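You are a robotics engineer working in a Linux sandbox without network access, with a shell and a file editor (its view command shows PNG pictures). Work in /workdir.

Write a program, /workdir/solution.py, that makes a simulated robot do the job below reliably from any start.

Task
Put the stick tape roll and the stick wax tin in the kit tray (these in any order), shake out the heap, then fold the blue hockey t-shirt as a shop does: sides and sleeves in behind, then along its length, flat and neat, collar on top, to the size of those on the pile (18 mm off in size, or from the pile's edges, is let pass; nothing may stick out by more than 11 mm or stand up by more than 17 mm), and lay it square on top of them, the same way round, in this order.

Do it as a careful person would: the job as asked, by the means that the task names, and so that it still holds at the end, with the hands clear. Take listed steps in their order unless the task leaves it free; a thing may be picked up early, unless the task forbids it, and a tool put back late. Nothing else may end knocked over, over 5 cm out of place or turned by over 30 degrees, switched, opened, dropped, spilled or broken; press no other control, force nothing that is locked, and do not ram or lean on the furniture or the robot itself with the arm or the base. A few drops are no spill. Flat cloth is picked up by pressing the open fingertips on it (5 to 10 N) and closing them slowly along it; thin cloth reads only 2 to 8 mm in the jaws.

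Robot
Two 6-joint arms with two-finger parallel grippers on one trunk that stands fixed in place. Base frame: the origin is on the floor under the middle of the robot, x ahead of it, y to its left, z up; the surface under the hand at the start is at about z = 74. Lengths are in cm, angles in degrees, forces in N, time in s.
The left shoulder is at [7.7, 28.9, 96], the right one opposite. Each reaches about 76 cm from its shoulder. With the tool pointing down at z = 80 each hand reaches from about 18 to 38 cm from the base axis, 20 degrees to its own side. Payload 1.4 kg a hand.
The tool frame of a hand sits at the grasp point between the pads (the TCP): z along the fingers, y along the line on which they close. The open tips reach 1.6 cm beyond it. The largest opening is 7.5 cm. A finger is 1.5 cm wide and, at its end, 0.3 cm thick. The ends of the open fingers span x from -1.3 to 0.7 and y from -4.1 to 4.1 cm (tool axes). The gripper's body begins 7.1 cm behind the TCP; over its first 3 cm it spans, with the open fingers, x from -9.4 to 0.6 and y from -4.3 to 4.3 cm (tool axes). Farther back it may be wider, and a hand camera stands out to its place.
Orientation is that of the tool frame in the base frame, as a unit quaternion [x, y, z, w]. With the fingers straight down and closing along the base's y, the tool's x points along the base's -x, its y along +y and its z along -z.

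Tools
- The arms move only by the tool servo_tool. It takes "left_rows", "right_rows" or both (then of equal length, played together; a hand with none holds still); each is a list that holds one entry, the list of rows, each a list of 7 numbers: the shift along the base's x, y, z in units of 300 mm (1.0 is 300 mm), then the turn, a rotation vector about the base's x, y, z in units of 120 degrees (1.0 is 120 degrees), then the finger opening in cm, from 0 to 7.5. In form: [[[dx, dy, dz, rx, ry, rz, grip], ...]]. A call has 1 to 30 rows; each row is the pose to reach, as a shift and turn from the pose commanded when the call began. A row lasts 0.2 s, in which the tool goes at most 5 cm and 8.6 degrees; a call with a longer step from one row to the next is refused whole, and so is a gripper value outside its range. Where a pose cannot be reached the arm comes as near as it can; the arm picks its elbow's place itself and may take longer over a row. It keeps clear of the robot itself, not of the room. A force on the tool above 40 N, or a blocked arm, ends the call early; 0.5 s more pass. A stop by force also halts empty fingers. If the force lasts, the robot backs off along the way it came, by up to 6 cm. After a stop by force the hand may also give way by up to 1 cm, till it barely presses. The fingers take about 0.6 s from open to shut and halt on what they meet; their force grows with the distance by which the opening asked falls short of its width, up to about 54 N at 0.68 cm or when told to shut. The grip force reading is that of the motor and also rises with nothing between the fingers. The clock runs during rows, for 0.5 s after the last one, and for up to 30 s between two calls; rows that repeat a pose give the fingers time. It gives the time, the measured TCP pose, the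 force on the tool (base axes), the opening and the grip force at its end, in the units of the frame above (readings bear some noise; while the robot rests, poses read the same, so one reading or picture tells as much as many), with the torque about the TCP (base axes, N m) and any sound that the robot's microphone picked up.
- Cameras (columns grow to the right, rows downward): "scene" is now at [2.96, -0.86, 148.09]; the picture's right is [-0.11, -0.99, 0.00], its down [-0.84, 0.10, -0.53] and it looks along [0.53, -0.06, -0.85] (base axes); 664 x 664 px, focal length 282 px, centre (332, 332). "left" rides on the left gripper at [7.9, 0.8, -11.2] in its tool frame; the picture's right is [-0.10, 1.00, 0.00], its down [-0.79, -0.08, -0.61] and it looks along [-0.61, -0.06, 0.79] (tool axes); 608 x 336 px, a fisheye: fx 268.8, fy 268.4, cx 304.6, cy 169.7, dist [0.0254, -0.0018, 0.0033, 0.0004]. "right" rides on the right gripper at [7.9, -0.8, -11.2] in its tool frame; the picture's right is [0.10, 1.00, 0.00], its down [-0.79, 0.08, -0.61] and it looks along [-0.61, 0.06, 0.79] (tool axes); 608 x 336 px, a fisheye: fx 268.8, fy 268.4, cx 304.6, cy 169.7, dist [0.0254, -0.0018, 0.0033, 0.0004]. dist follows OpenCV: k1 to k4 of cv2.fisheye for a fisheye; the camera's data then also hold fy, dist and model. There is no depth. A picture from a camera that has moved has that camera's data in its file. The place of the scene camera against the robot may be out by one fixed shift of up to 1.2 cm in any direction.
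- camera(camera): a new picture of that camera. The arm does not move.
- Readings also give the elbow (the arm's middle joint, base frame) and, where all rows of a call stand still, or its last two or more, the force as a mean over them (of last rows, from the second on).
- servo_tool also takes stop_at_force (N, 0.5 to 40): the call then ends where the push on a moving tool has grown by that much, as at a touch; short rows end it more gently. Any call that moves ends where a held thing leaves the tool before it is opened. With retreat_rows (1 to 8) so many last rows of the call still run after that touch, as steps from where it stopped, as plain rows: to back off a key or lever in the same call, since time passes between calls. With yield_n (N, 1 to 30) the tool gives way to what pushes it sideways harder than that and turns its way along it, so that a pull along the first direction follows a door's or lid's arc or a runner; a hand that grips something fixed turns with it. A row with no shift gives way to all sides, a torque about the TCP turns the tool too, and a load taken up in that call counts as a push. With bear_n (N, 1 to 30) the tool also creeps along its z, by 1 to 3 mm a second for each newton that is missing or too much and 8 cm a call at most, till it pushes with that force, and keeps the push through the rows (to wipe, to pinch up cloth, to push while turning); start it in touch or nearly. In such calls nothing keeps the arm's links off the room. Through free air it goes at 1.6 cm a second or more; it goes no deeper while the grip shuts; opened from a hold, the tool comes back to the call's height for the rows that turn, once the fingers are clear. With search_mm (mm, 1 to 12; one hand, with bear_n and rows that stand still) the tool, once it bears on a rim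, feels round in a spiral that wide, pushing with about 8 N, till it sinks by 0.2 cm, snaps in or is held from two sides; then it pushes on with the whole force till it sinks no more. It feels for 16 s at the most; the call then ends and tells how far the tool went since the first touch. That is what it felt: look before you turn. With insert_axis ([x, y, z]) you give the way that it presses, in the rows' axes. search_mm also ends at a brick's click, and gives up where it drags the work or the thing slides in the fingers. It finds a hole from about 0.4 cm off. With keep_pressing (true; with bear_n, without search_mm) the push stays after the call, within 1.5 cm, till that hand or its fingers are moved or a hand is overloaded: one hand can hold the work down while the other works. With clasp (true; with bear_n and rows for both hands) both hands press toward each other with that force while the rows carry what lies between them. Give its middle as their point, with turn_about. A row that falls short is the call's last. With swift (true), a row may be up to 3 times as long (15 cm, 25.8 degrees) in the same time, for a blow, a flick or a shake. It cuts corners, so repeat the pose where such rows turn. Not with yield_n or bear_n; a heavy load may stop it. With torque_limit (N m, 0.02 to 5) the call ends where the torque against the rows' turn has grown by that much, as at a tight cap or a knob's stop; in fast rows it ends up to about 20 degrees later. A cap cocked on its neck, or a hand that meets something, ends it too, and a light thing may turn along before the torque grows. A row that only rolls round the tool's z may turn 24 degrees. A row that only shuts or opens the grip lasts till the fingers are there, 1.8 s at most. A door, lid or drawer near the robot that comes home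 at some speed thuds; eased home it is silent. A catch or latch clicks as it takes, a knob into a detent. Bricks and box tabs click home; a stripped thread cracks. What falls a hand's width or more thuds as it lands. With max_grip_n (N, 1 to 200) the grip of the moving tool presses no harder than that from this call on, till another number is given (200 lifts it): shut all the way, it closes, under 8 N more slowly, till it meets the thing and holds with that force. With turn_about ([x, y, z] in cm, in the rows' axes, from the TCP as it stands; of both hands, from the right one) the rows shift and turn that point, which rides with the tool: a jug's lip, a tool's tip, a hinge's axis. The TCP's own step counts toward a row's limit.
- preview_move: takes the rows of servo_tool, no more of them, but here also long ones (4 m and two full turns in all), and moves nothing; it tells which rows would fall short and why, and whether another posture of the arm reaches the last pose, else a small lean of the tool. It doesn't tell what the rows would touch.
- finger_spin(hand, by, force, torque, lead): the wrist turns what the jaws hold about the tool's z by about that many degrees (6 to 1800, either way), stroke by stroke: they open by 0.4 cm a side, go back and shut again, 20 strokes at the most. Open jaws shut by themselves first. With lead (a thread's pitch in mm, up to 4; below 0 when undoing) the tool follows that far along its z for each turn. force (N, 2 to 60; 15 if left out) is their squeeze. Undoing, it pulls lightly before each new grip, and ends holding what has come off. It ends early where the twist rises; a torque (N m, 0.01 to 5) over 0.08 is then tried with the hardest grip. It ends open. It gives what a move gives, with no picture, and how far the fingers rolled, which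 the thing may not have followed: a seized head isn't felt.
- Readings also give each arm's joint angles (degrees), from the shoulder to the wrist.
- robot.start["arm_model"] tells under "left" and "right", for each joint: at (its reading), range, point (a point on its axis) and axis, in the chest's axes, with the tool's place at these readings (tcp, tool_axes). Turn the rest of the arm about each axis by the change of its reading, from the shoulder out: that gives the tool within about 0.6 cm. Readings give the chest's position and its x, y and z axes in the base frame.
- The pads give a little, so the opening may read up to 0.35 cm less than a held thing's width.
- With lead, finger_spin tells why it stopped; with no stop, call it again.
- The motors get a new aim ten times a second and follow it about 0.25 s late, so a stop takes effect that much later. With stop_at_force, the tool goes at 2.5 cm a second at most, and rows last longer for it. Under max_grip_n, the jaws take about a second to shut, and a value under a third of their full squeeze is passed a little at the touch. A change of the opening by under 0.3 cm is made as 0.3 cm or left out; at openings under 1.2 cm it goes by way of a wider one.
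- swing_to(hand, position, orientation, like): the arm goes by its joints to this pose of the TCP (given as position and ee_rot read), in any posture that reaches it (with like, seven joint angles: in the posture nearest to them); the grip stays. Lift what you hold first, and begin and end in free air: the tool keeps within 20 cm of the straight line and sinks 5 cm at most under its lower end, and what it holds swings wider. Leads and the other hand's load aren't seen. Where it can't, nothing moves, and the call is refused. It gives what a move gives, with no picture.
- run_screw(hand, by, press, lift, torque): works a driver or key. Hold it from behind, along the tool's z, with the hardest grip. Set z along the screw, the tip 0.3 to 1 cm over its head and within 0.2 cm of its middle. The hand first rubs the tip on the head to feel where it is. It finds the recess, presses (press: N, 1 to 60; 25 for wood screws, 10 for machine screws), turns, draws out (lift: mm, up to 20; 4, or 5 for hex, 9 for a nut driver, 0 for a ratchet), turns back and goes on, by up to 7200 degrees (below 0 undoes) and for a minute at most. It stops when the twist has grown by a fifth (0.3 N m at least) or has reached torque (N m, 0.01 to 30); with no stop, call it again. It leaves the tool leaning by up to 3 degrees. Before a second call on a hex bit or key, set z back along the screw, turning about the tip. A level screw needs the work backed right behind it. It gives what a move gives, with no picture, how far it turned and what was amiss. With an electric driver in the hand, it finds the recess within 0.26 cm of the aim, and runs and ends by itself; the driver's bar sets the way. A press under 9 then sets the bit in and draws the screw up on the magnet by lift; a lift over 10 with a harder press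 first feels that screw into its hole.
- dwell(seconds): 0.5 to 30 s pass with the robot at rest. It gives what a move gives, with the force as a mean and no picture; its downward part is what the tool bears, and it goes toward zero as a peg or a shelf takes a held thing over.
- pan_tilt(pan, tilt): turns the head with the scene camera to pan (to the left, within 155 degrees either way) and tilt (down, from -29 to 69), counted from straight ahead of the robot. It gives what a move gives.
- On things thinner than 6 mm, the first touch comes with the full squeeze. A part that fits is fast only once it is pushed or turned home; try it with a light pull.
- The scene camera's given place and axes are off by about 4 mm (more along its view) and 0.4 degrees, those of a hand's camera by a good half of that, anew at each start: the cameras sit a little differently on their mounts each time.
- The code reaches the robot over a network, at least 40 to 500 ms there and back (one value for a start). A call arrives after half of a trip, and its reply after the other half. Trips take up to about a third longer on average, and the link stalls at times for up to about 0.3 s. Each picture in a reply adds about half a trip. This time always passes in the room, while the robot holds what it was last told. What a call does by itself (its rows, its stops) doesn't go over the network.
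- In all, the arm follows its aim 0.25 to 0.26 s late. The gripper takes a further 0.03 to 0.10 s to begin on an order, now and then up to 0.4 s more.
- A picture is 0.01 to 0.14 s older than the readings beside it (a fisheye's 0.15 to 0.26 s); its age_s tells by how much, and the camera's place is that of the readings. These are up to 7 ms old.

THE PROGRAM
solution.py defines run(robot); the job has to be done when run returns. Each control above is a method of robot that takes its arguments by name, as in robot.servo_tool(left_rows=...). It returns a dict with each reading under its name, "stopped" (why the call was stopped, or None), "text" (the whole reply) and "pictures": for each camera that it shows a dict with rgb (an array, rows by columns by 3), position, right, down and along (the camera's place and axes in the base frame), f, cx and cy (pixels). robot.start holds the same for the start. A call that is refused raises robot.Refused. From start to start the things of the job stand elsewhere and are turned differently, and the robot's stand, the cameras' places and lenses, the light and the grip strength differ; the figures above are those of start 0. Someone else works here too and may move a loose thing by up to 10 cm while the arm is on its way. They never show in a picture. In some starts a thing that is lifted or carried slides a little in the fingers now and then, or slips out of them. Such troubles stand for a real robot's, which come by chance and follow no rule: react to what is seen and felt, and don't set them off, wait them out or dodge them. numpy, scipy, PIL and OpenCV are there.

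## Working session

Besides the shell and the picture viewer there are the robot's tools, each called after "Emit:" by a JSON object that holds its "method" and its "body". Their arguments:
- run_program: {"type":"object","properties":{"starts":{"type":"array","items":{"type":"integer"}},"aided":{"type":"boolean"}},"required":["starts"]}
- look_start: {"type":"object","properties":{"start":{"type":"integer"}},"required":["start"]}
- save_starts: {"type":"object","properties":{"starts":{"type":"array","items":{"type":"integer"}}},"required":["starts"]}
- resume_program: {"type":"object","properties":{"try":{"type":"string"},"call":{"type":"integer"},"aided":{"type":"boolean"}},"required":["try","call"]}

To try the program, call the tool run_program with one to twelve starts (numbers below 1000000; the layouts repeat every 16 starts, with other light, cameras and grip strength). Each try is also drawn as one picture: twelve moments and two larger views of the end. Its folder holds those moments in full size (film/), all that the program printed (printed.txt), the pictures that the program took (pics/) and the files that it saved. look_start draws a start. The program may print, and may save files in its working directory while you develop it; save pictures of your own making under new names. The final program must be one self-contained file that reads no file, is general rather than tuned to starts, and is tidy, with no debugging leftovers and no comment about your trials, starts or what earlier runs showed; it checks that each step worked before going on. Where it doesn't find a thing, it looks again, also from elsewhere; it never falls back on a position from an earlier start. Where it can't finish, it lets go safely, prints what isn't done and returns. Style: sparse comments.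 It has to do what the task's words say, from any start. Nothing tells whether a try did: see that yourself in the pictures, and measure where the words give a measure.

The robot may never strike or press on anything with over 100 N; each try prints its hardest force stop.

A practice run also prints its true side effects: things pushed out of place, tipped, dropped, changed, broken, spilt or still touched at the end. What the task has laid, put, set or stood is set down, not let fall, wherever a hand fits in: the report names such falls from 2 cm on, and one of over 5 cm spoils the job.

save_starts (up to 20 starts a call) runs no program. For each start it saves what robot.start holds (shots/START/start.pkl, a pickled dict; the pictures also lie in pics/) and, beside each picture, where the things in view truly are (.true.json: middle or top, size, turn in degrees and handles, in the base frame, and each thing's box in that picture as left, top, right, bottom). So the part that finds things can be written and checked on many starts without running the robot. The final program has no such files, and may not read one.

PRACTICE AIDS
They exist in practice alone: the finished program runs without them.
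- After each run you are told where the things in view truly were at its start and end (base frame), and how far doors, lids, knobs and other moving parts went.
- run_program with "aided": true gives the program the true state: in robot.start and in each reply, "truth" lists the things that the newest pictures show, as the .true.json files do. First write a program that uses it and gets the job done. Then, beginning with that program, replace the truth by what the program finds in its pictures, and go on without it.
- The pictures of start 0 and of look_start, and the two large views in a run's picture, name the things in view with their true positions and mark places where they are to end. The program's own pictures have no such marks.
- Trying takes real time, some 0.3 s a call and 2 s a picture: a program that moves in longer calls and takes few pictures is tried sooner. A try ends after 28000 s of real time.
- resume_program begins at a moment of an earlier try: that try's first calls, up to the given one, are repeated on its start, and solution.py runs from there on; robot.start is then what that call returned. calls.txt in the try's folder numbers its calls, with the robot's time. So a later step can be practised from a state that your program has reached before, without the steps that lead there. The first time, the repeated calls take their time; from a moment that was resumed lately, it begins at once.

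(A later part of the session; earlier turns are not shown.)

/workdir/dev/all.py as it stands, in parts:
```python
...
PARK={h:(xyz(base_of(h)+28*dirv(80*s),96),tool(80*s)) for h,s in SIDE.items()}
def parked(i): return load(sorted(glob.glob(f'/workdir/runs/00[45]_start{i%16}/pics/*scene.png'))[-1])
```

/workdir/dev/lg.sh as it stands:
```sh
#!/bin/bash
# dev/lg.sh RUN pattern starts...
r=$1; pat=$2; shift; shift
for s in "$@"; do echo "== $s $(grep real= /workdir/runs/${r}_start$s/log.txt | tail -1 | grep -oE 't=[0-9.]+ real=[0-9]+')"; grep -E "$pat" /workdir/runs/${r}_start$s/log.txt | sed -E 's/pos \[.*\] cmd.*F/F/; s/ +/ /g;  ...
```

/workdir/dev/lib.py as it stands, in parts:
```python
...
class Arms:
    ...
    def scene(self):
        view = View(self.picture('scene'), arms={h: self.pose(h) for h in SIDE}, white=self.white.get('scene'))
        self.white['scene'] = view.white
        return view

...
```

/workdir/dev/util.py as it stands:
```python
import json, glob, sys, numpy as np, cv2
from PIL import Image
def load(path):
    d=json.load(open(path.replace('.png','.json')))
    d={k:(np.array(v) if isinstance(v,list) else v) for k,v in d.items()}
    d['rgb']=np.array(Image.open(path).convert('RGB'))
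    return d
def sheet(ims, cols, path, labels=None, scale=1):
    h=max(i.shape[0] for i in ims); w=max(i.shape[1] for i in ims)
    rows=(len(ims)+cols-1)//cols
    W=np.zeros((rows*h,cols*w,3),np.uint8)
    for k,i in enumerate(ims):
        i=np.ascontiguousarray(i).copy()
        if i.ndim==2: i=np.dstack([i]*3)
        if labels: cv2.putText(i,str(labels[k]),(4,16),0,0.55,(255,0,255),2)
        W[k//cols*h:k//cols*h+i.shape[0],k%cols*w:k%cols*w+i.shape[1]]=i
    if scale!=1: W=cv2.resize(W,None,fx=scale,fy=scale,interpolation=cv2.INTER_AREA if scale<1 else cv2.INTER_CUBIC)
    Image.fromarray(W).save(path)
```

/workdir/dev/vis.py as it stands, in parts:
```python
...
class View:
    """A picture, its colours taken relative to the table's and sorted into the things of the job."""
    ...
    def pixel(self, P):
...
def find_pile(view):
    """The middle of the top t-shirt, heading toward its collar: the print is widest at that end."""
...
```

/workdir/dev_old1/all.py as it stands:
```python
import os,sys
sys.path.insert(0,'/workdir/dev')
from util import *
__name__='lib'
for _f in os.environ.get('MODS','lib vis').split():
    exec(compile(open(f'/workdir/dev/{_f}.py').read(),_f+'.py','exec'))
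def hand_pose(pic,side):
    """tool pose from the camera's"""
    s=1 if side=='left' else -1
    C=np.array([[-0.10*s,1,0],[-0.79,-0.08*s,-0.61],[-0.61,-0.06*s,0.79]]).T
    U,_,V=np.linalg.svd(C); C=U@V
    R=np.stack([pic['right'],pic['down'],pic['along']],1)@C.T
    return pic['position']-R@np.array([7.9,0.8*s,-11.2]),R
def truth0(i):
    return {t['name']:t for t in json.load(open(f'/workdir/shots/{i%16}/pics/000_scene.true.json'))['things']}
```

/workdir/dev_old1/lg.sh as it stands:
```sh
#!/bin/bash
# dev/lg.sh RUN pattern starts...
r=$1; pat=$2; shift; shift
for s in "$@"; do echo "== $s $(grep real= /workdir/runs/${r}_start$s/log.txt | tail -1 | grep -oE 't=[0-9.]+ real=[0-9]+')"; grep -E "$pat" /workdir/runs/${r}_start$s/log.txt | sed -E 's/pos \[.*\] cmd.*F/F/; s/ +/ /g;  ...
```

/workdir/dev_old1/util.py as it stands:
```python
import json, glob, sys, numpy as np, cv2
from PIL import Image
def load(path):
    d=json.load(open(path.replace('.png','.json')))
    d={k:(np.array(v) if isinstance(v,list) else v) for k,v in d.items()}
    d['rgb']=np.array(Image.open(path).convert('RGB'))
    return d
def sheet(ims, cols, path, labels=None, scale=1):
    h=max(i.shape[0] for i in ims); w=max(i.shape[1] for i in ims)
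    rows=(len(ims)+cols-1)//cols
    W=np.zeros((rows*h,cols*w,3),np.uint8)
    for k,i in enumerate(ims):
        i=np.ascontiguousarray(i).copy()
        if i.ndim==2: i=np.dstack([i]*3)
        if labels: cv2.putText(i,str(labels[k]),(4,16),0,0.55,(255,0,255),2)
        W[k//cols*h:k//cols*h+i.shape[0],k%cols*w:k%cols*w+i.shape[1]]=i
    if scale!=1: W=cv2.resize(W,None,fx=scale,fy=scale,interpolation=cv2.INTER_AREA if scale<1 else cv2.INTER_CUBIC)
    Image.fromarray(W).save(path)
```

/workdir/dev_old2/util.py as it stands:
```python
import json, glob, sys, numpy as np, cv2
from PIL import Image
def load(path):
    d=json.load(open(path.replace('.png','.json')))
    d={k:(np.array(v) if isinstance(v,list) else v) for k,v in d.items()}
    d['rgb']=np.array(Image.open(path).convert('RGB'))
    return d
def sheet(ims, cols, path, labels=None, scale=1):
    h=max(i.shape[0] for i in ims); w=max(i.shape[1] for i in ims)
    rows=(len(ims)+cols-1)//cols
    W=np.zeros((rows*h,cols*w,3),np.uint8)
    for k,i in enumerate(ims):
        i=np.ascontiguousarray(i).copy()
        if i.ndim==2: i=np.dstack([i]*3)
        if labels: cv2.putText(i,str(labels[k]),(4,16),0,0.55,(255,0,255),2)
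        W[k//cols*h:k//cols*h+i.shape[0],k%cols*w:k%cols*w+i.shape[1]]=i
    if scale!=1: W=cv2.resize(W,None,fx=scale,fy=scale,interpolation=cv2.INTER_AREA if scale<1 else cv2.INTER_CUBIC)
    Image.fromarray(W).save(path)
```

View /workdir/runs/014_start2/film.png

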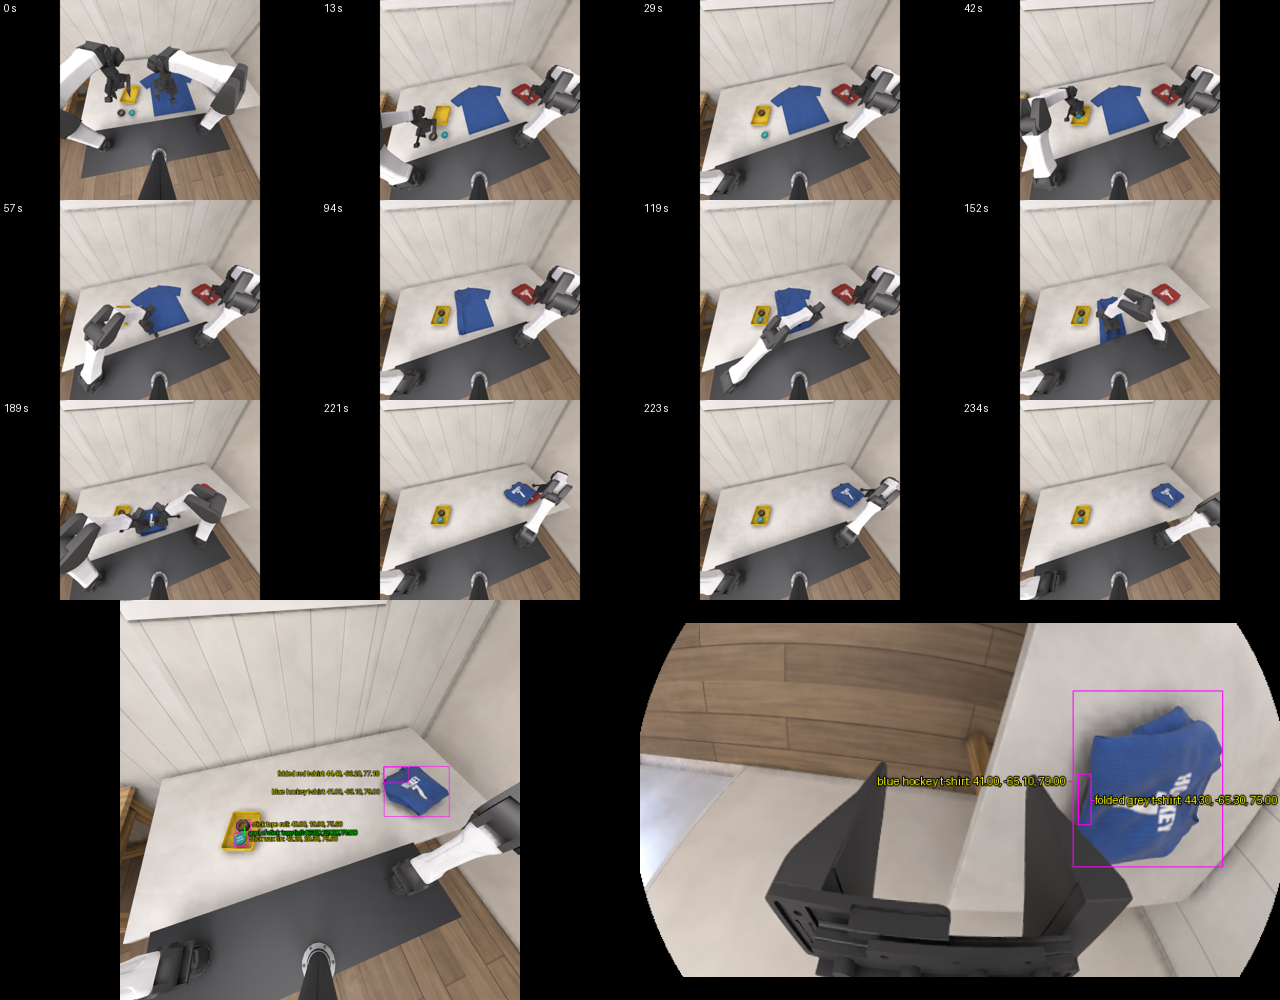

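```bash
cd /workdir; W=170 dev/lg.sh 014 '!|Error|Trouble|room|place|FIT|flap|first|STRIP|pull|HEM|sights|PACKET|TOW|TRIM|END|PTS (shirt|strip|packet|end)|outline|slid|wanted|^ \[' 1 12; ls runs/014_start2/pics/*.png | sed 's/.*\///' | tr '\n' ' '; PICK="range(-17,-6)" FLOW=1 ONLY=scene RES=0.2 BOX="(12,78,-42,24)" python3 dev/show.py 4 runs/014_start2
```

```text
== 1 t=235.3 real=1528
 PTS shirt t=62 hR(26.3,-47.3,74.2) hL(26.5,-10.8,74.3) sL(65.2,-1.9,74.3) sR(64.9,-56.7,74.3) nk(74.8,-29.4,74.2) top 74.7
FIT 0 [ 27.1 -28.6] 0.0 0.24
room [0. 0.] 0.04 0.04
place [31. -3.2] -18.0 27.25 (24, np.float64(10.39))
 outline left at [ 28.6 -11.9] was [-0.5 -2.1] now [-1. -1.9] misfit 0.07 pitch 0.0 yaw 25.0
 outline right at [60.3 -5.5] was [0. 0.] now [-1.9 -1. ] misfit 0.12 pitch 33.0 yaw 28.0
 flap left held 2.05 15.52 flap 4.3 wide 0.02 hem 3.65
 flap right held 33.82 21.93 flap 7.5 wide 2.53 hem 3.65
 flap left held 2.05 15.52 flap 4.0 wide 0.32 hem 2.7
 flap right held 33.82 21.93 flap 10.25 wide -0.22 hem 2.7
 PTS shirt t=106 hR(23.0,-21.7,74.2) hL(33.2,3.6,75.5) sL(66.8,-17.4,75.2) sR(56.5,-43.4,74.2) nk(74.3,-20.3,74.2) top 77.4
FIT 1 [29.7 -4. ] -19.5 0.30
 first [12.4 12.1 12. 11.9 11.6 10.9 11. 10.8 10.6 10.3 10.3 10.4 10.1 10. 9.9 9.5] {'left': np.float64(8.5), 'right': np.float64(10.54)}
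 outline left at [ 25.5 -20.3] was [-0.7 -2. ] now [-2. -3.3] misfit 0.08 pitch 24.0 yaw -94.5
 outline right at [ 53.3 -36.9] was [-0.5 -0.2] now [-2.1 -0.5] misfit 0.06 pitch 6.0 yaw -47.5
 flap left held 2.76 16.36 flap 5.8 wide 0.56 hem 3.45
 flap right held 33.82 21.93 flap 8.9 wide 0.98 hem 3.45
 flap left held 2.76 16.36 flap 6.25 wide 0.11 hem 3.15
 flap right held 33.82 21.93 flap 10.15 wide -0.27 hem 3.15
 PTS strip t=145 hR(28.9,-8.3,76.7) hL(32.6,3.7,75.6) sL(65.6,-17.5,75.4) sR(66.8,-16.1,77.9) nk(72.8,-21.7,74.2) top 78.7
STRIP [29.6 -2.2] -23.19 46.68 
 [[-10.6 -10.5 -10.4 -10.3 -10.2 -9.9 -9.6 -9.8 -10.1]
 [ 10.6 10.6 10.3 10.1 10.1 10. 10.1 9.9 9.6]] [[21.2 21.1 20.7 20.4 20.3 19.9 19.7 19.7 19.7]]
pull 22
slid t=155.8 real=945 right tip [24.7 -1.5 74.4] cmd [24.7 -1.4 74.4] F [2.8, -0.6, 5.8] w 7.04 gf 0.5 
 wanted [25.6 -1.4]
 PTS strip t=161 hR(19.0,-0.1,59.4) hL(20.1,8.3,62.9) sL(44.8,-9.0,75.4) sR(46.0,-7.6,77.8) nk(52.0,-13.3,74.2) top 78.7
STRIP [29.8 -2.5] -24.79 24.38 
 [[-10.3 -9.9 -9.9 -9.7 -9.8 -9.9 -9.9 -10. -9.9]
 [ 9.9 9.9 9.9 10. 10. 10. 10. 9.8 9.7]] [[20.1 19.8 19.8 19.7 19.8 19.9 19.9 19.8 19.6]]
pull 0
 outline left at [53.6 -4.8] was [-1.4 -2.4] now [-0.5 -1.4] misfit 0.17 pitch 33.0 yaw -56.79
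 outline right at [ 47.2 -19.3] was [-1.3 -0.4] now [-0. -0.8] misfit 0.08 pitch 0.0 yaw 7.21
HEM draw 22 [27.9 -1.4] [25.1 -4.6] -16.56 span 7.97 
 [[-10.5 -10.6 -10.5 -10.5 -10.6 -10.6 -10.7 -10.9 -10.5]
 [ 10.3 10.5 10.4 10.5 10.7 10.8 10.7 10.8 10.7]]
 sights left 6.65 2.4 [6.4 8.7]
 sights right 6.05 2.0 [ 6.3 -8.5]
 sights left 2.65 2.8 [1.9 8.4]
 sights right 2.75 3.0 [ 2.4 -8. ]
 PTS packet t=206 hR(25.2,-8.5,75.7) hL(27.0,0.2,75.4) sL(33.5,-5.4,74.8) sR(25.2,-16.9,74.5) nk(22.1,-2.7,73.0) top 78.0
PACKET [ 45.1 -11.8] 160.55 (np.float64(24.43), 22.04) print 58.44 pile [ 46. -72.4] 25.07 
 [[-10.9 -11. -11.1 -11. -11. -10.9 -10.9 -10.8 -11. ]
 [ 10.5 10.7 11. 11.2 11.4 11.6 11.2 10.7 10.1]]
 outline right at [46.9 -2.4] was [-0.7 -0.6] now [-0.3 -0.5] misfit 0.07 pitch 6.0 yaw 22.15
TOW 32 guess [19.8 26.8] 37.99 seen [21.2 25.7] 36.42 cover 0.89
TOW 15 guess [11. 10.3] 10.3 seen [11.2 9.8] 13.24 cover 0.79
TOW 7 guess [5.4 4.6] 3.06 seen [5.4 6.4] 5.25 cover 0.79
TOW 0 guess [-0. 0.] 0.0 seen [-0.3 0.8] -1.12 cover 0.86
TRIM [ 0.6 -0.6] seen [-0.1 0.4] -0.81 cover 0.87
 PTS end t=243 hR(49.7,-66.6,79.8) hL(54.3,-74.2,79.6) sL(45.3,-74.6,78.8) sR(44.0,-60.8,78.1) nk(56.3,-69.1,78.3) top 81.9
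END [-0.1 0.4] 0.12 0.89
== 12 t=245.0 real=1604
 PTS shirt t=54 hR(25.5,-34.7,74.2) hL(27.0,1.7,74.3) sL(66.0,9.3,74.3) sR(63.8,-45.5,74.3) nk(74.6,-18.5,74.2) top 74.7
FIT 0 [ 25.8 -16.5] -2.25 0.20
room [-2.2 -5.9] 37.07 2.53
 outline right at [ 44.9 -34. ] was [0. 0.] now [-0.8 -0.2] misfit 0.05 pitch 0.0 yaw -2.25
 PTS shirt t=69 hR(23.6,-38.7,74.2) hL(26.6,-3.9,75.2) sL(62.8,3.4,75.0) sR(60.8,-49.9,74.1) nk(71.5,-23.7,74.2) top 75.6
FIT 0 [ 23.5 -21.4] -3.0 0.58
place [34. -5.5] -33.0 23.38 (32, np.float64(10.11))
 outline left at [25.9 -4.8] was [ 0.3 -0.7] now [ 0.5 -1. ] misfit 0.06 pitch 0.0 yaw 22.0
 outline right at [57.9 -0.1] was [-0.4 -0.1] now [1.4 1.8] misfit 0.09 pitch 33.0 yaw 25.0
 flap left held 2.05 15.52 flap 3.5 wide 0.82 hem 3.05
 flap right held 33.82 21.93 flap 12.8 wide -2.77 hem 3.05
 flap left held 2.05 15.52 flap 3.8 wide 0.52 hem 2.7
 flap right held 33.82 21.93 flap 10.0 wide 0.03 hem 2.7
 PTS shirt t=114 hR(23.4,-20.3,74.2) hL(38.6,-2.3,75.5) sL(65.6,-20.8,77.7) sR(53.5,-48.2,74.2) nk(72.0,-25.9,74.2) top 79.1
FIT 1 [31.8 -5.3] -30.0 0.97
 first [ 6.8 10.3 10.9 11.2 11.5 11.5 11.5 11.6 11.8 11.3 12.5 14.1 14.5 12.7 8.4 -3.3] {'left': np.float64(8.79), 'right': np.float64(9.20)}
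 outline left at [ 24.8 -20.5] was [ 0.4 -0.8] now [-0.7 -2.3] misfit 0.08 pitch 24.0 yaw -85.0
 outline right at [ 49. -41.9] was [-0.1 0.6] now [-0.3 0.4] misfit 0.1 pitch 0.0 yaw -58.0
 flap left held 2.56 15.95 flap 5.0 wide 0.65 hem 2.5
 flap right held 33.82 21.93 flap 10.05 wide 1.18 hem 2.5
 flap left held 2.56 15.95 flap 5.1 wide 0.55 hem 2.5
 flap right held 33.82 21.93 flap 10.7 wide 0.53 hem 2.5
 PTS strip t=159 hR(33.3,-7.5,75.9) hL(37.7,-2.3,75.4) sL(68.2,-18.5,77.7) sR(67.5,-22.8,76.7) nk(73.0,-24.6,74.2) top 78.8
STRIP [32.3 -6. ] -24.2 43.82 
 [[ -9.3 -9.8 -10.1 -10.5 -10.9 -11. -10.9 -11.1 -11.3]
 [ 10. 10.3 10.3 10.1 9.8 9.5 10.7 11.9 12.2]] [[19.3 20.2 20.4 20.6 20.7 20.5 21.6 23. 23.5]]
pull 24
slid t=169.2 real=1044 right tip [25. -2. 74.6] cmd [25. -2. 74.6] F [2.5, -0.5, 7.0] w 7.03 gf 0.0 
 wanted [25.9 -2.7]
 PTS strip t=174 hR(21.0,0.8,61.6) hL(20.5,6.8,67.5) sL(45.9,-9.1,77.9) sR(45.5,-13.3,76.6) nk(51.5,-15.1,74.2) top 78.8
STRIP [28.8 -5.3] -20.85 23.93 
 [[-10.4 -10.4 -10.6 -10.6 -10.9 -11.1 -11.3 -11.5 -11.4]
 [ 10.4 10.2 9.7 10.4 11.3 12. 12.1 12.1 9.9]] [[20.8 20.6 20.3 21. 22.2 23.1 23.4 23.6 21.4]]
pull 0
 outline left at [50.1 -2.6] was [-0.2 -1.3] now [ 0.4 -0.2] misfit 0.07 pitch 24.0 yaw -52.85
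 outline right at [ 46.2 -22.4] was [-0.2 0.5] now [1.3 0.1] misfit 0.06 pitch 0.0 yaw 11.15
HEM draw 22 [26.5 -4. ] [27.4 -4.9] -15.42 span 9.76 
 [[ -9.8 -9.8 -10. -10.2 -10.3 -10.4 -10.2 -10.4 -10.6]
 [ 9.6 10. 10.1 10.3 10.1 10.2 10.3 10.4 10.5]]
 sights left 5.9 0.3 [6.3 9.8]
 sights right 4.2 -1.2 [ 6. -10.1]
 sights left 1.6 2.2 [ 2.1 10.7]
 sights right 4.8 1.4 [ 4. -9.2]
 PTS packet t=221 hR(28.3,-6.1,75.0) hL(31.6,-1.1,75.4) sL(32.4,2.1,75.0) sR(26.7,-11.9,75.0) nk(22.6,-5.3,74.1) top 77.5
PACKET [ 47.3 -10. ] 168.12 (np.float64(25.71), 24.07) print 55.5 pile [ 47.1 -62.4] 23.43 
 [[-10.8 -11.6 -11.8 -12.3 -12.2 -12.6 -12.9 -12.6 -9. ]
 [ 11.4 11.6 11.8 11.8 11.9 11.9 11.8 11.8 11.9]]
 outline right at [47.9 0.2] was [0.5 0.3] now [1.5 2.5] misfit 0.19 pitch 18.0 yaw 29.72
TOW 32 guess [17.5 26.7] 45.26 seen [18.8 30.4] 53.82 cover 0.84
TOW 15 guess [11.1 11. ] 16.7 seen [12.2 10.5] 16.7 cover 0.77
TOW 7 guess [5.5 4.7] 2.23 seen [5.8 5.4] 5.04 cover 0.74
TOW 0 guess [-0. 0.] 0.0 seen [-0.6 1. ] 4.81 cover 0.81
TRIM [-0.8 -0. ] seen [-1.1 0.9] 4.31 cover 0.82
 PTS end t=251 hR(52.3,-57.1,79.1) hL(52.9,-62.5,79.5) sL(53.6,-66.8,79.2) sR(49.6,-51.7,79.1) nk(56.8,-54.6,78.3) top 81.5
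END [-0.8 1.6] 3.19 0.83
000_left.png 000_right.png 000_scene.png 003_scene.png 005_scene.png 006_scene.png 007_scene.png 008_scene.png 011_left.png 015_left.png 020_scene.png 027_scene.png 028_scene.png 029_scene.png 030_scene.png 033_left.png 037_left.png 042_scene.png 049_scene.png 050_scene.png 051_scene.png 052_scene.png 054_left.png 063_right.png 069_scene.png 071_scene.png 072_left.png 073_right.png 075_left.png 076_right.png 078_left.png 079_right.png 082_scene.png 085_left.png 095_left.png 102_right.png 110_scene.png 111_left.png 112_right.png 114_left.png 115_right.png 117_left.png 118_right.png 121_scene.png 129_scene.png 131_left.png 137_right.png 143_scene.png 145_scene.png 146_left.png 147_right.png 149_left.png 150_right.png 151_scene.png 153_left.png 154_right.png 157_scene.png 159_right.png 165_scene.png 167_scene.png 169_scene.png 171_scene.png 173_scene.png 175_scene.png 176_right.png 179_scene.png 181_right.png 
```

View /workdir/v/a.png

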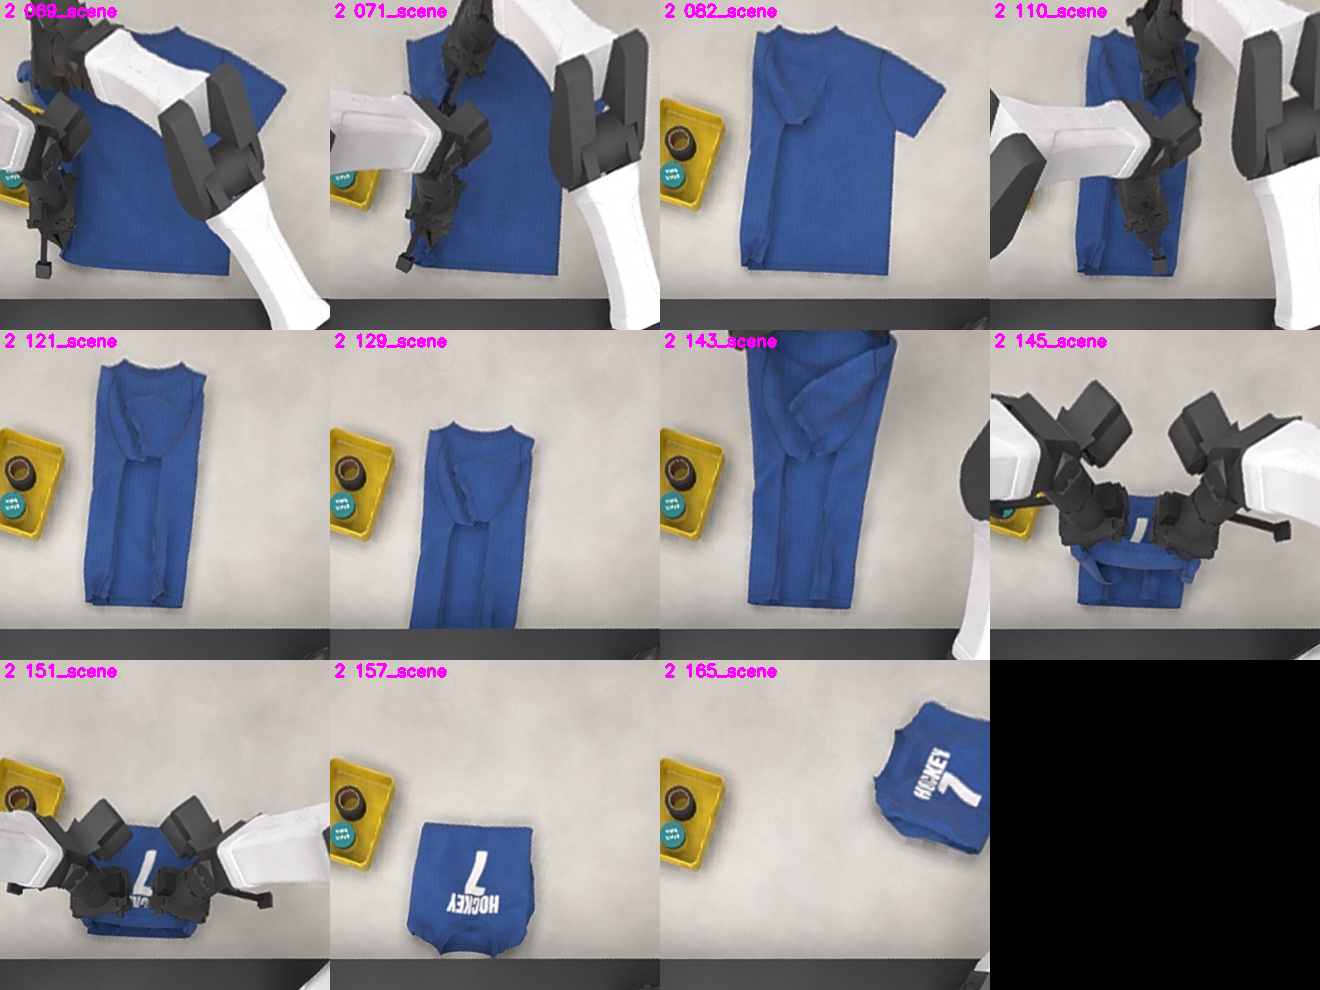

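```bash
cd /workdir; P=runs/014_start2/pics; python3 - <<'E'
import sys; sys.path.insert(0,'/workdir/dev')
from util import *
P='/workdir/runs/014_start2/pics/'
fs=['131_left','137_right','146_left','147_right','149_left','150_right','153_left','154_right','159_right','181_right']
sheet([load(P+f+'.png')['rgb'] for f in fs],2,'/workdir/v/b.png',fs)
E
PICK="[-16,-14,-13,-12,-11,-10,-9,-8,-7,-6,-2,-1]" FLOW=1 ONLY=scene RES=0.2 BOX="(12,78,-42,24)" python3 dev/show.py 4 runs/014_start1
```

```text
(no output)
```

View /workdir/v/b.png

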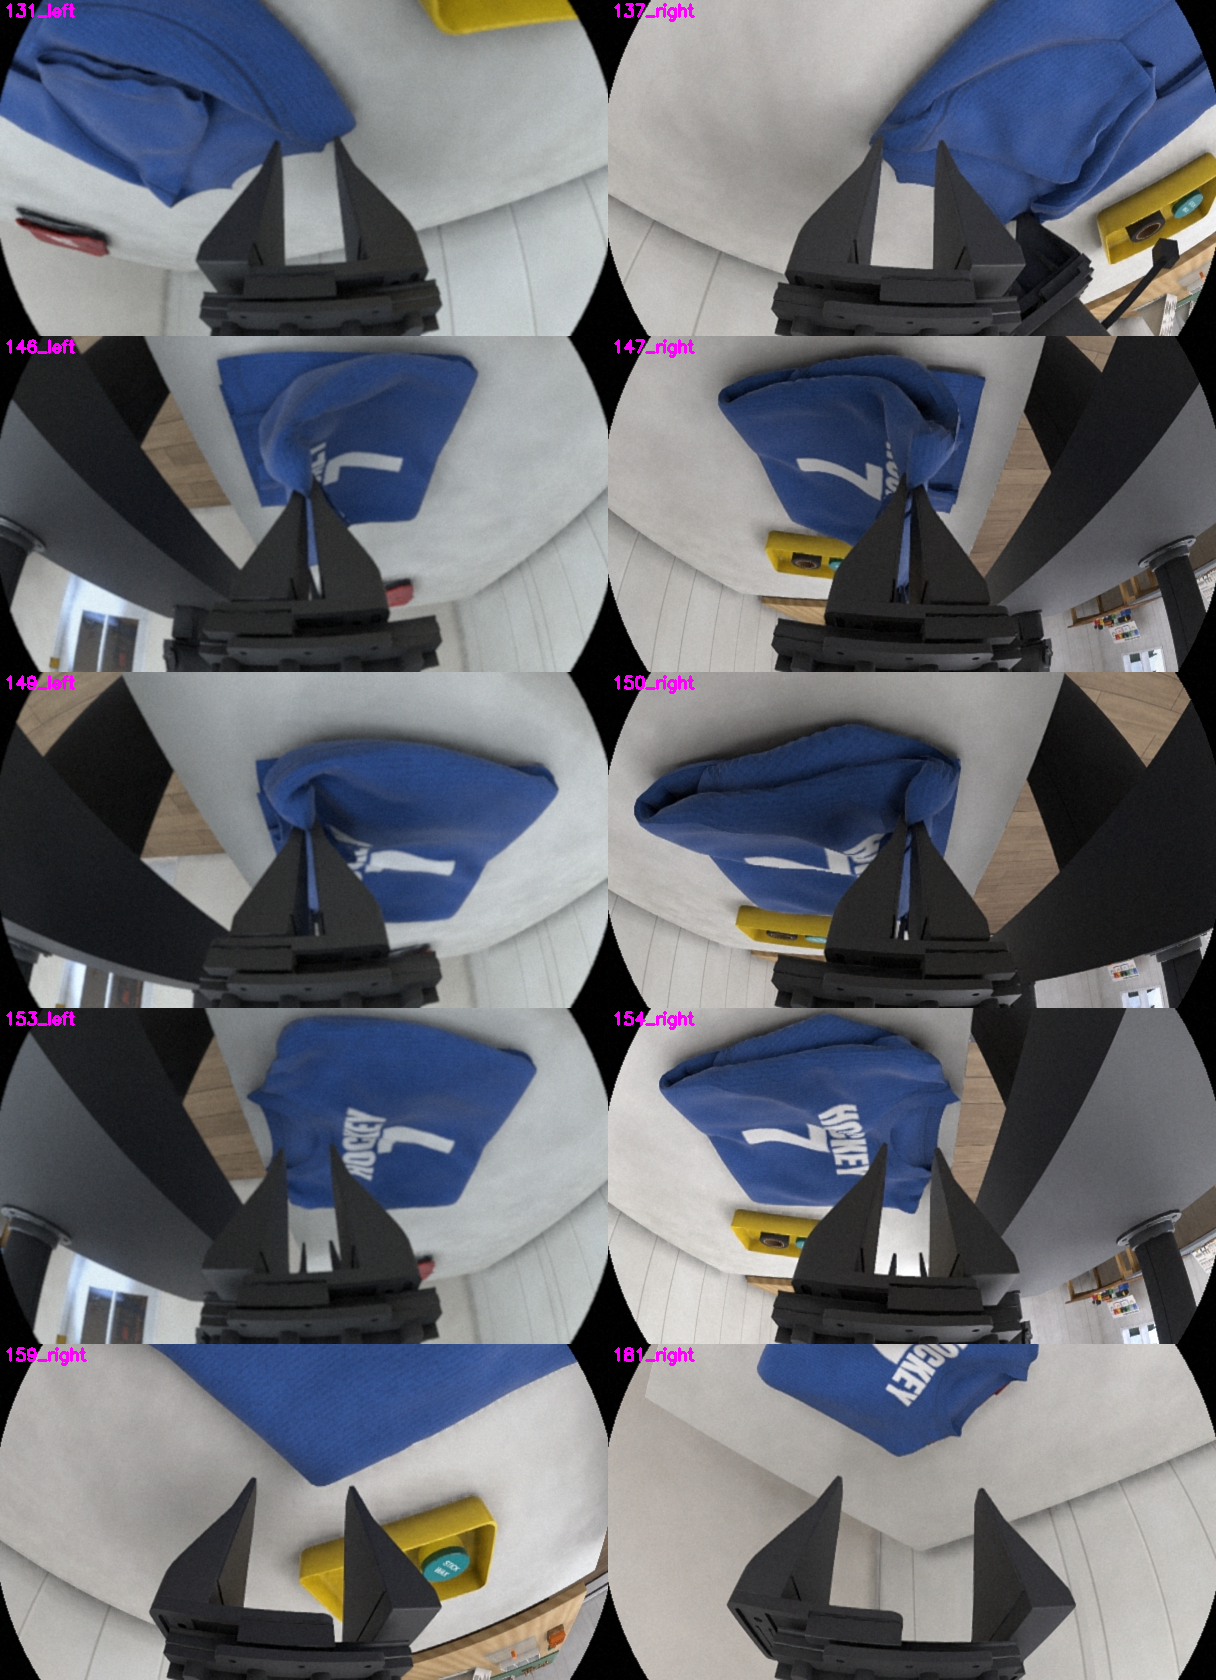

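View /workdir/v/a.png

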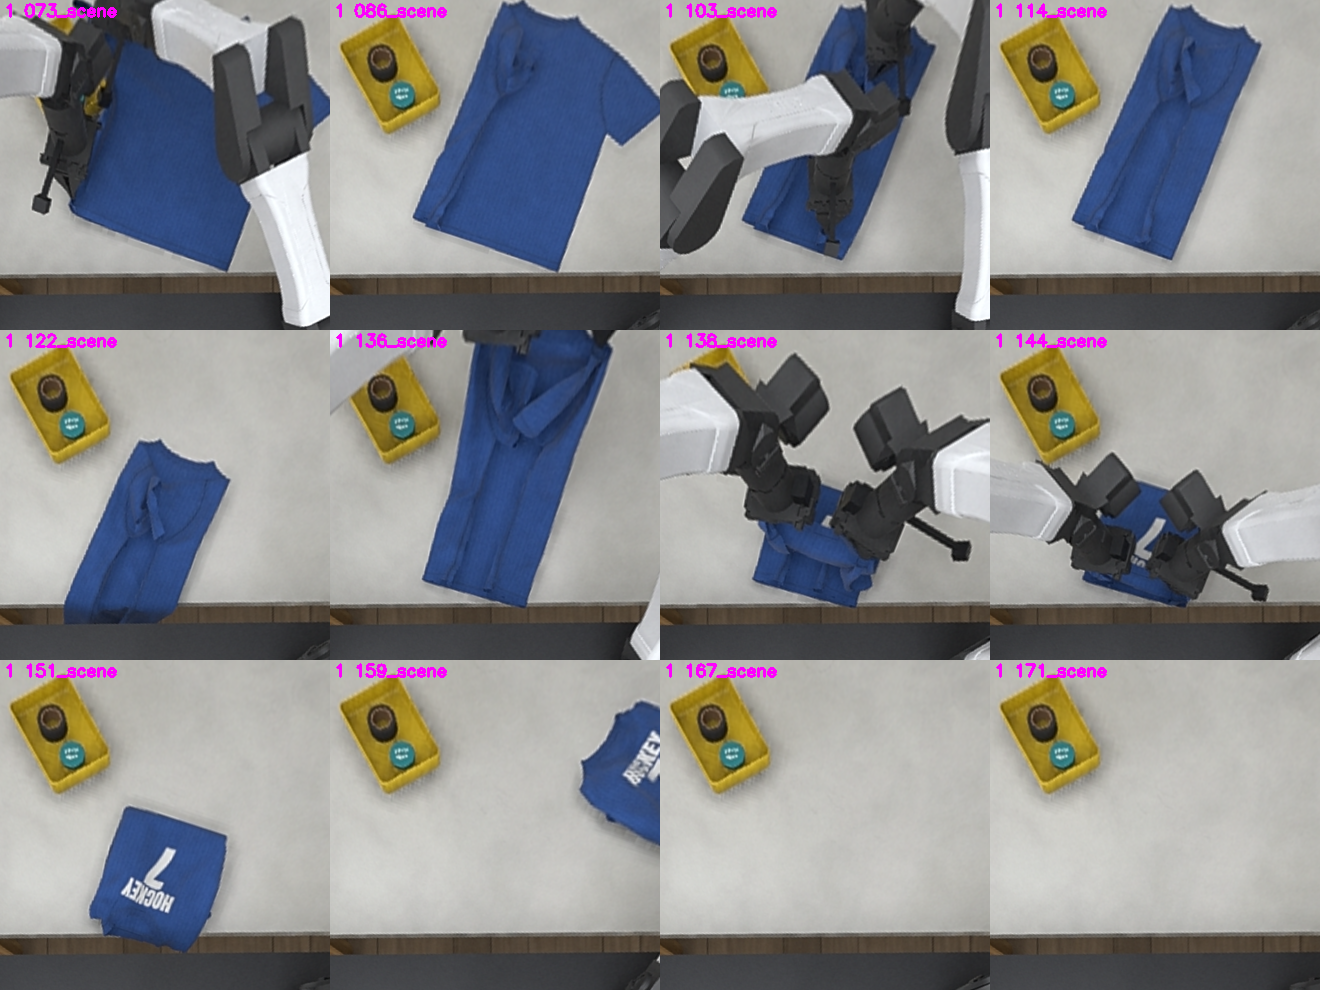

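```bash
cd /workdir; ls runs/014_start2; head -5 runs/014_start2/calls.txt | cut -c1-200; sed -n 112,162p runs/014_start2/calls.txt | cut -c1-110; grep -E "closed|touch" runs/014_start2/log.txt | tail -7; grep -E "closed|touch" runs/014_start1/log.txt | tail -7;  grep -n -E " (18[4-9]|19[0-9])\.[0-9]" runs/014_start1/calls.txt | cut -c1-100
```

```text
calls.txt
film
film.png
log.txt
pics
printed.txt
solution.py
1 3.7 s servo_tool
2 4.9 s pan_tilt
3 5.0 s camera
4 6.9 s servo_tool
5 7.0 s camera
112 161.8 s servo_tool
113 161.9 s camera
114 163.3 s servo_tool
115 164.7 s servo_tool
116 167.1 s servo_tool
117 170.8 s servo_tool
118 170.9 s camera
119 172.3 s servo_tool
120 173.7 s servo_tool
121 180.3 s servo_tool
122 182.9 s servo_tool
123 183.0 s camera
124 185.6 s servo_tool
125 185.7 s camera
126 185.9 s camera
127 186.1 s camera
128 188.2 s servo_tool
129 188.3 s camera
130 188.5 s camera
131 188.7 s camera
132 190.6 s servo_tool
133 190.7 s camera
134 190.8 s camera
135 195.7 s servo_tool
136 197.4 s servo_tool
137 197.5 s camera
138 203.7 s servo_tool
139 203.8 s camera
140 205.2 s servo_tool
141 206.6 s servo_tool
142 211.2 s servo_tool
143 215.9 s servo_tool
144 216.0 s camera
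145 218.7 s servo_tool
146 218.8 s camera
147 220.4 s servo_tool
148 220.5 s camera
149 222.3 s servo_tool
150 222.4 s camera
151 223.3 s servo_tool
152 223.4 s camera
153 224.4 s servo_tool
154 224.5 s camera
155 224.8 s camera
156 226.7 s servo_tool
157 228.8 s servo_tool
158 228.9 s camera
159 231.4 s servo_tool
160 231.5 s camera
161 233.8 s servo_tool
touch    t=150.1 real=955 right tip [36.3 -3.6 74.4] cmd [36.3 -3.6 74.4] F [-0.7, -0.2, 6.6] w 6.97 gf 0.0 
touch    t=164.7 real=1022 left tip [57.5  0.8 75.2] cmd [57.5  0.8 75.2] F [-4.4, 1.8, 3.1] w 2.95 gf 0.2 
closed   t=167.1 real=1043 left tip [58.   0.1 75.1] cmd [58.   0.1 75.1] F [1.9, -0.7, 10.5] w 0.3 gf 37.9 
touch    t=173.7 real=1096 right tip [ 57.  -15.   74.3] cmd [ 57.  -15.   74.3] F [-4.5, -1.6, 9.6] w 2.98 gf 0.0 
closed   t=180.3 real=1152 right tip [ 56.9 -14.6  74.4] cmd [ 56.9 -14.6  74.4] F [0.9, 0.0, 7.1] w 0.35 gf 12.9 
touch    t=206.6 real=1331 right tip [44.9  5.4 74.4] cmd [44.9  5.5 74.5] F [-4.1, -1.8, 6.1] w 5.03 gf 0.1 
closed   t=211.2 real=1369 right tip [45.   5.7 74.5] cmd [45.1  5.7 74.5] F [1.8, 1.9, 7.6] w 0.23 gf 52.6 
touch    t=152.2 real=916 right tip [ 45.9 -10.   74.4] cmd [ 45.9 -10.   74.4] F [-0.5, 1.5, 4.9] w 7.02 gf 0.1 
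touch    t=169.8 real=993 left tip [53.4 -6.1 75.4] cmd [53.4 -6.1 75.4] F [-4.7, 2.9, 4.5] w 2.99 gf 0.0 
closed   t=172.1 real=1014 left tip [53.6 -6.6 75.4] cmd [53.6 -6.6 75.3] F [-4.4, 3.1, 7.0] w 0.36 gf 41.8 
touch    t=178.8 real=1068 right tip [ 47.3 -20.   74.3] cmd [ 47.3 -20.   74.3] F [-1.7, -0.1, 9.6] w 3.03 gf 0.1 
closed   t=180.8 real=1088 right tip [ 47.2 -20.2  74.4] cmd [ 47.2 -20.1  74.4] F [0.3, 0.4, 8.4] w 0.27 gf 37.8 
touch    t=216.0 real=1349 right tip [46.8 -2.7 74. ] cmd [46.8 -2.7 74. ] F [-3.6, -2.2, 8.6] w 5.03 gf 0.1 
closed   t=223.2 real=1411 right tip [46.7 -2.2 74. ] cmd [46.7 -2.2 74. ] F [-3.0, 0.6, 7.5] w 0.44 gf 12.3 
114:114 184.2 s camera
115:115 187.0 s servo_tool
116:116 187.3 s camera
117:117 187.7 s camera
118:118 188.1 s camera
119:119 190.5 s servo_tool
120:120 190.8 s camera
121:121 191.3 s camera
122:122 191.7 s camera
123:123 198.4 s servo_tool
124:124 198.8 s camera
125:125 199.2 s camera
```

```bash
cd /workdir; cat > dev/fin.py <<'E'
"""python3 dev/fin.py run_dirs... : last scene pictures round the pile, raw zoom and plan"""
import sys
exec(open('/workdir/dev/all.py').read())
ims=[];labs=[]
for d in sys.argv[1:]:
    fs=sorted(glob.glob(d+'/pics/*scene.png')); i=int(d.split('start')[-1].split('_')[0].strip('/'))
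    P=find_pile(View(parked(i),arms=PARK))
    for f in [fs[k] for k in eval(os.environ.get('PICK','[-5,-4,-2,-1]'))]:
        p=load(f); V=View.__new__(View); V.pic=p
        a,b=np.meshgrid(np.arange(19,-19,-0.125),np.arange(19,-19,-0.125),indexing='ij')
        uv=V.pixel(P(a,b,float(os.environ.get('H',5.3)))).astype(np.float32)
        im=cv2.remap(p['rgb'],uv[...,0],uv[...,1],cv2.INTER_CUBIC)
        cv2.rectangle(im,(int(152-10.2*8),int(152-11.7*8)),(int(152+10.2*8),int(152+11.7*8)),(0,255,0),1)
        ims.append(im); labs.append(d.split('/')[-1][:3]+' '+str(i)+' '+f.split('/')[-1][:3])
sheet(ims,int(os.environ.get('COLS',4)),'/workdir/v/a.png',labs)
E
python3 dev/fin.py runs/014_start2 runs/014_start1 runs/014_start12; ls runs/014_start1/film
```

```text
00_0s.png
01_14s.png
02_35s.png
03_57s.png
04_70s.png
05_95s.png
06_119s.png
07_156s.png
08_192s.png
09_228s.png
10_236s.png
11_249s.png
```

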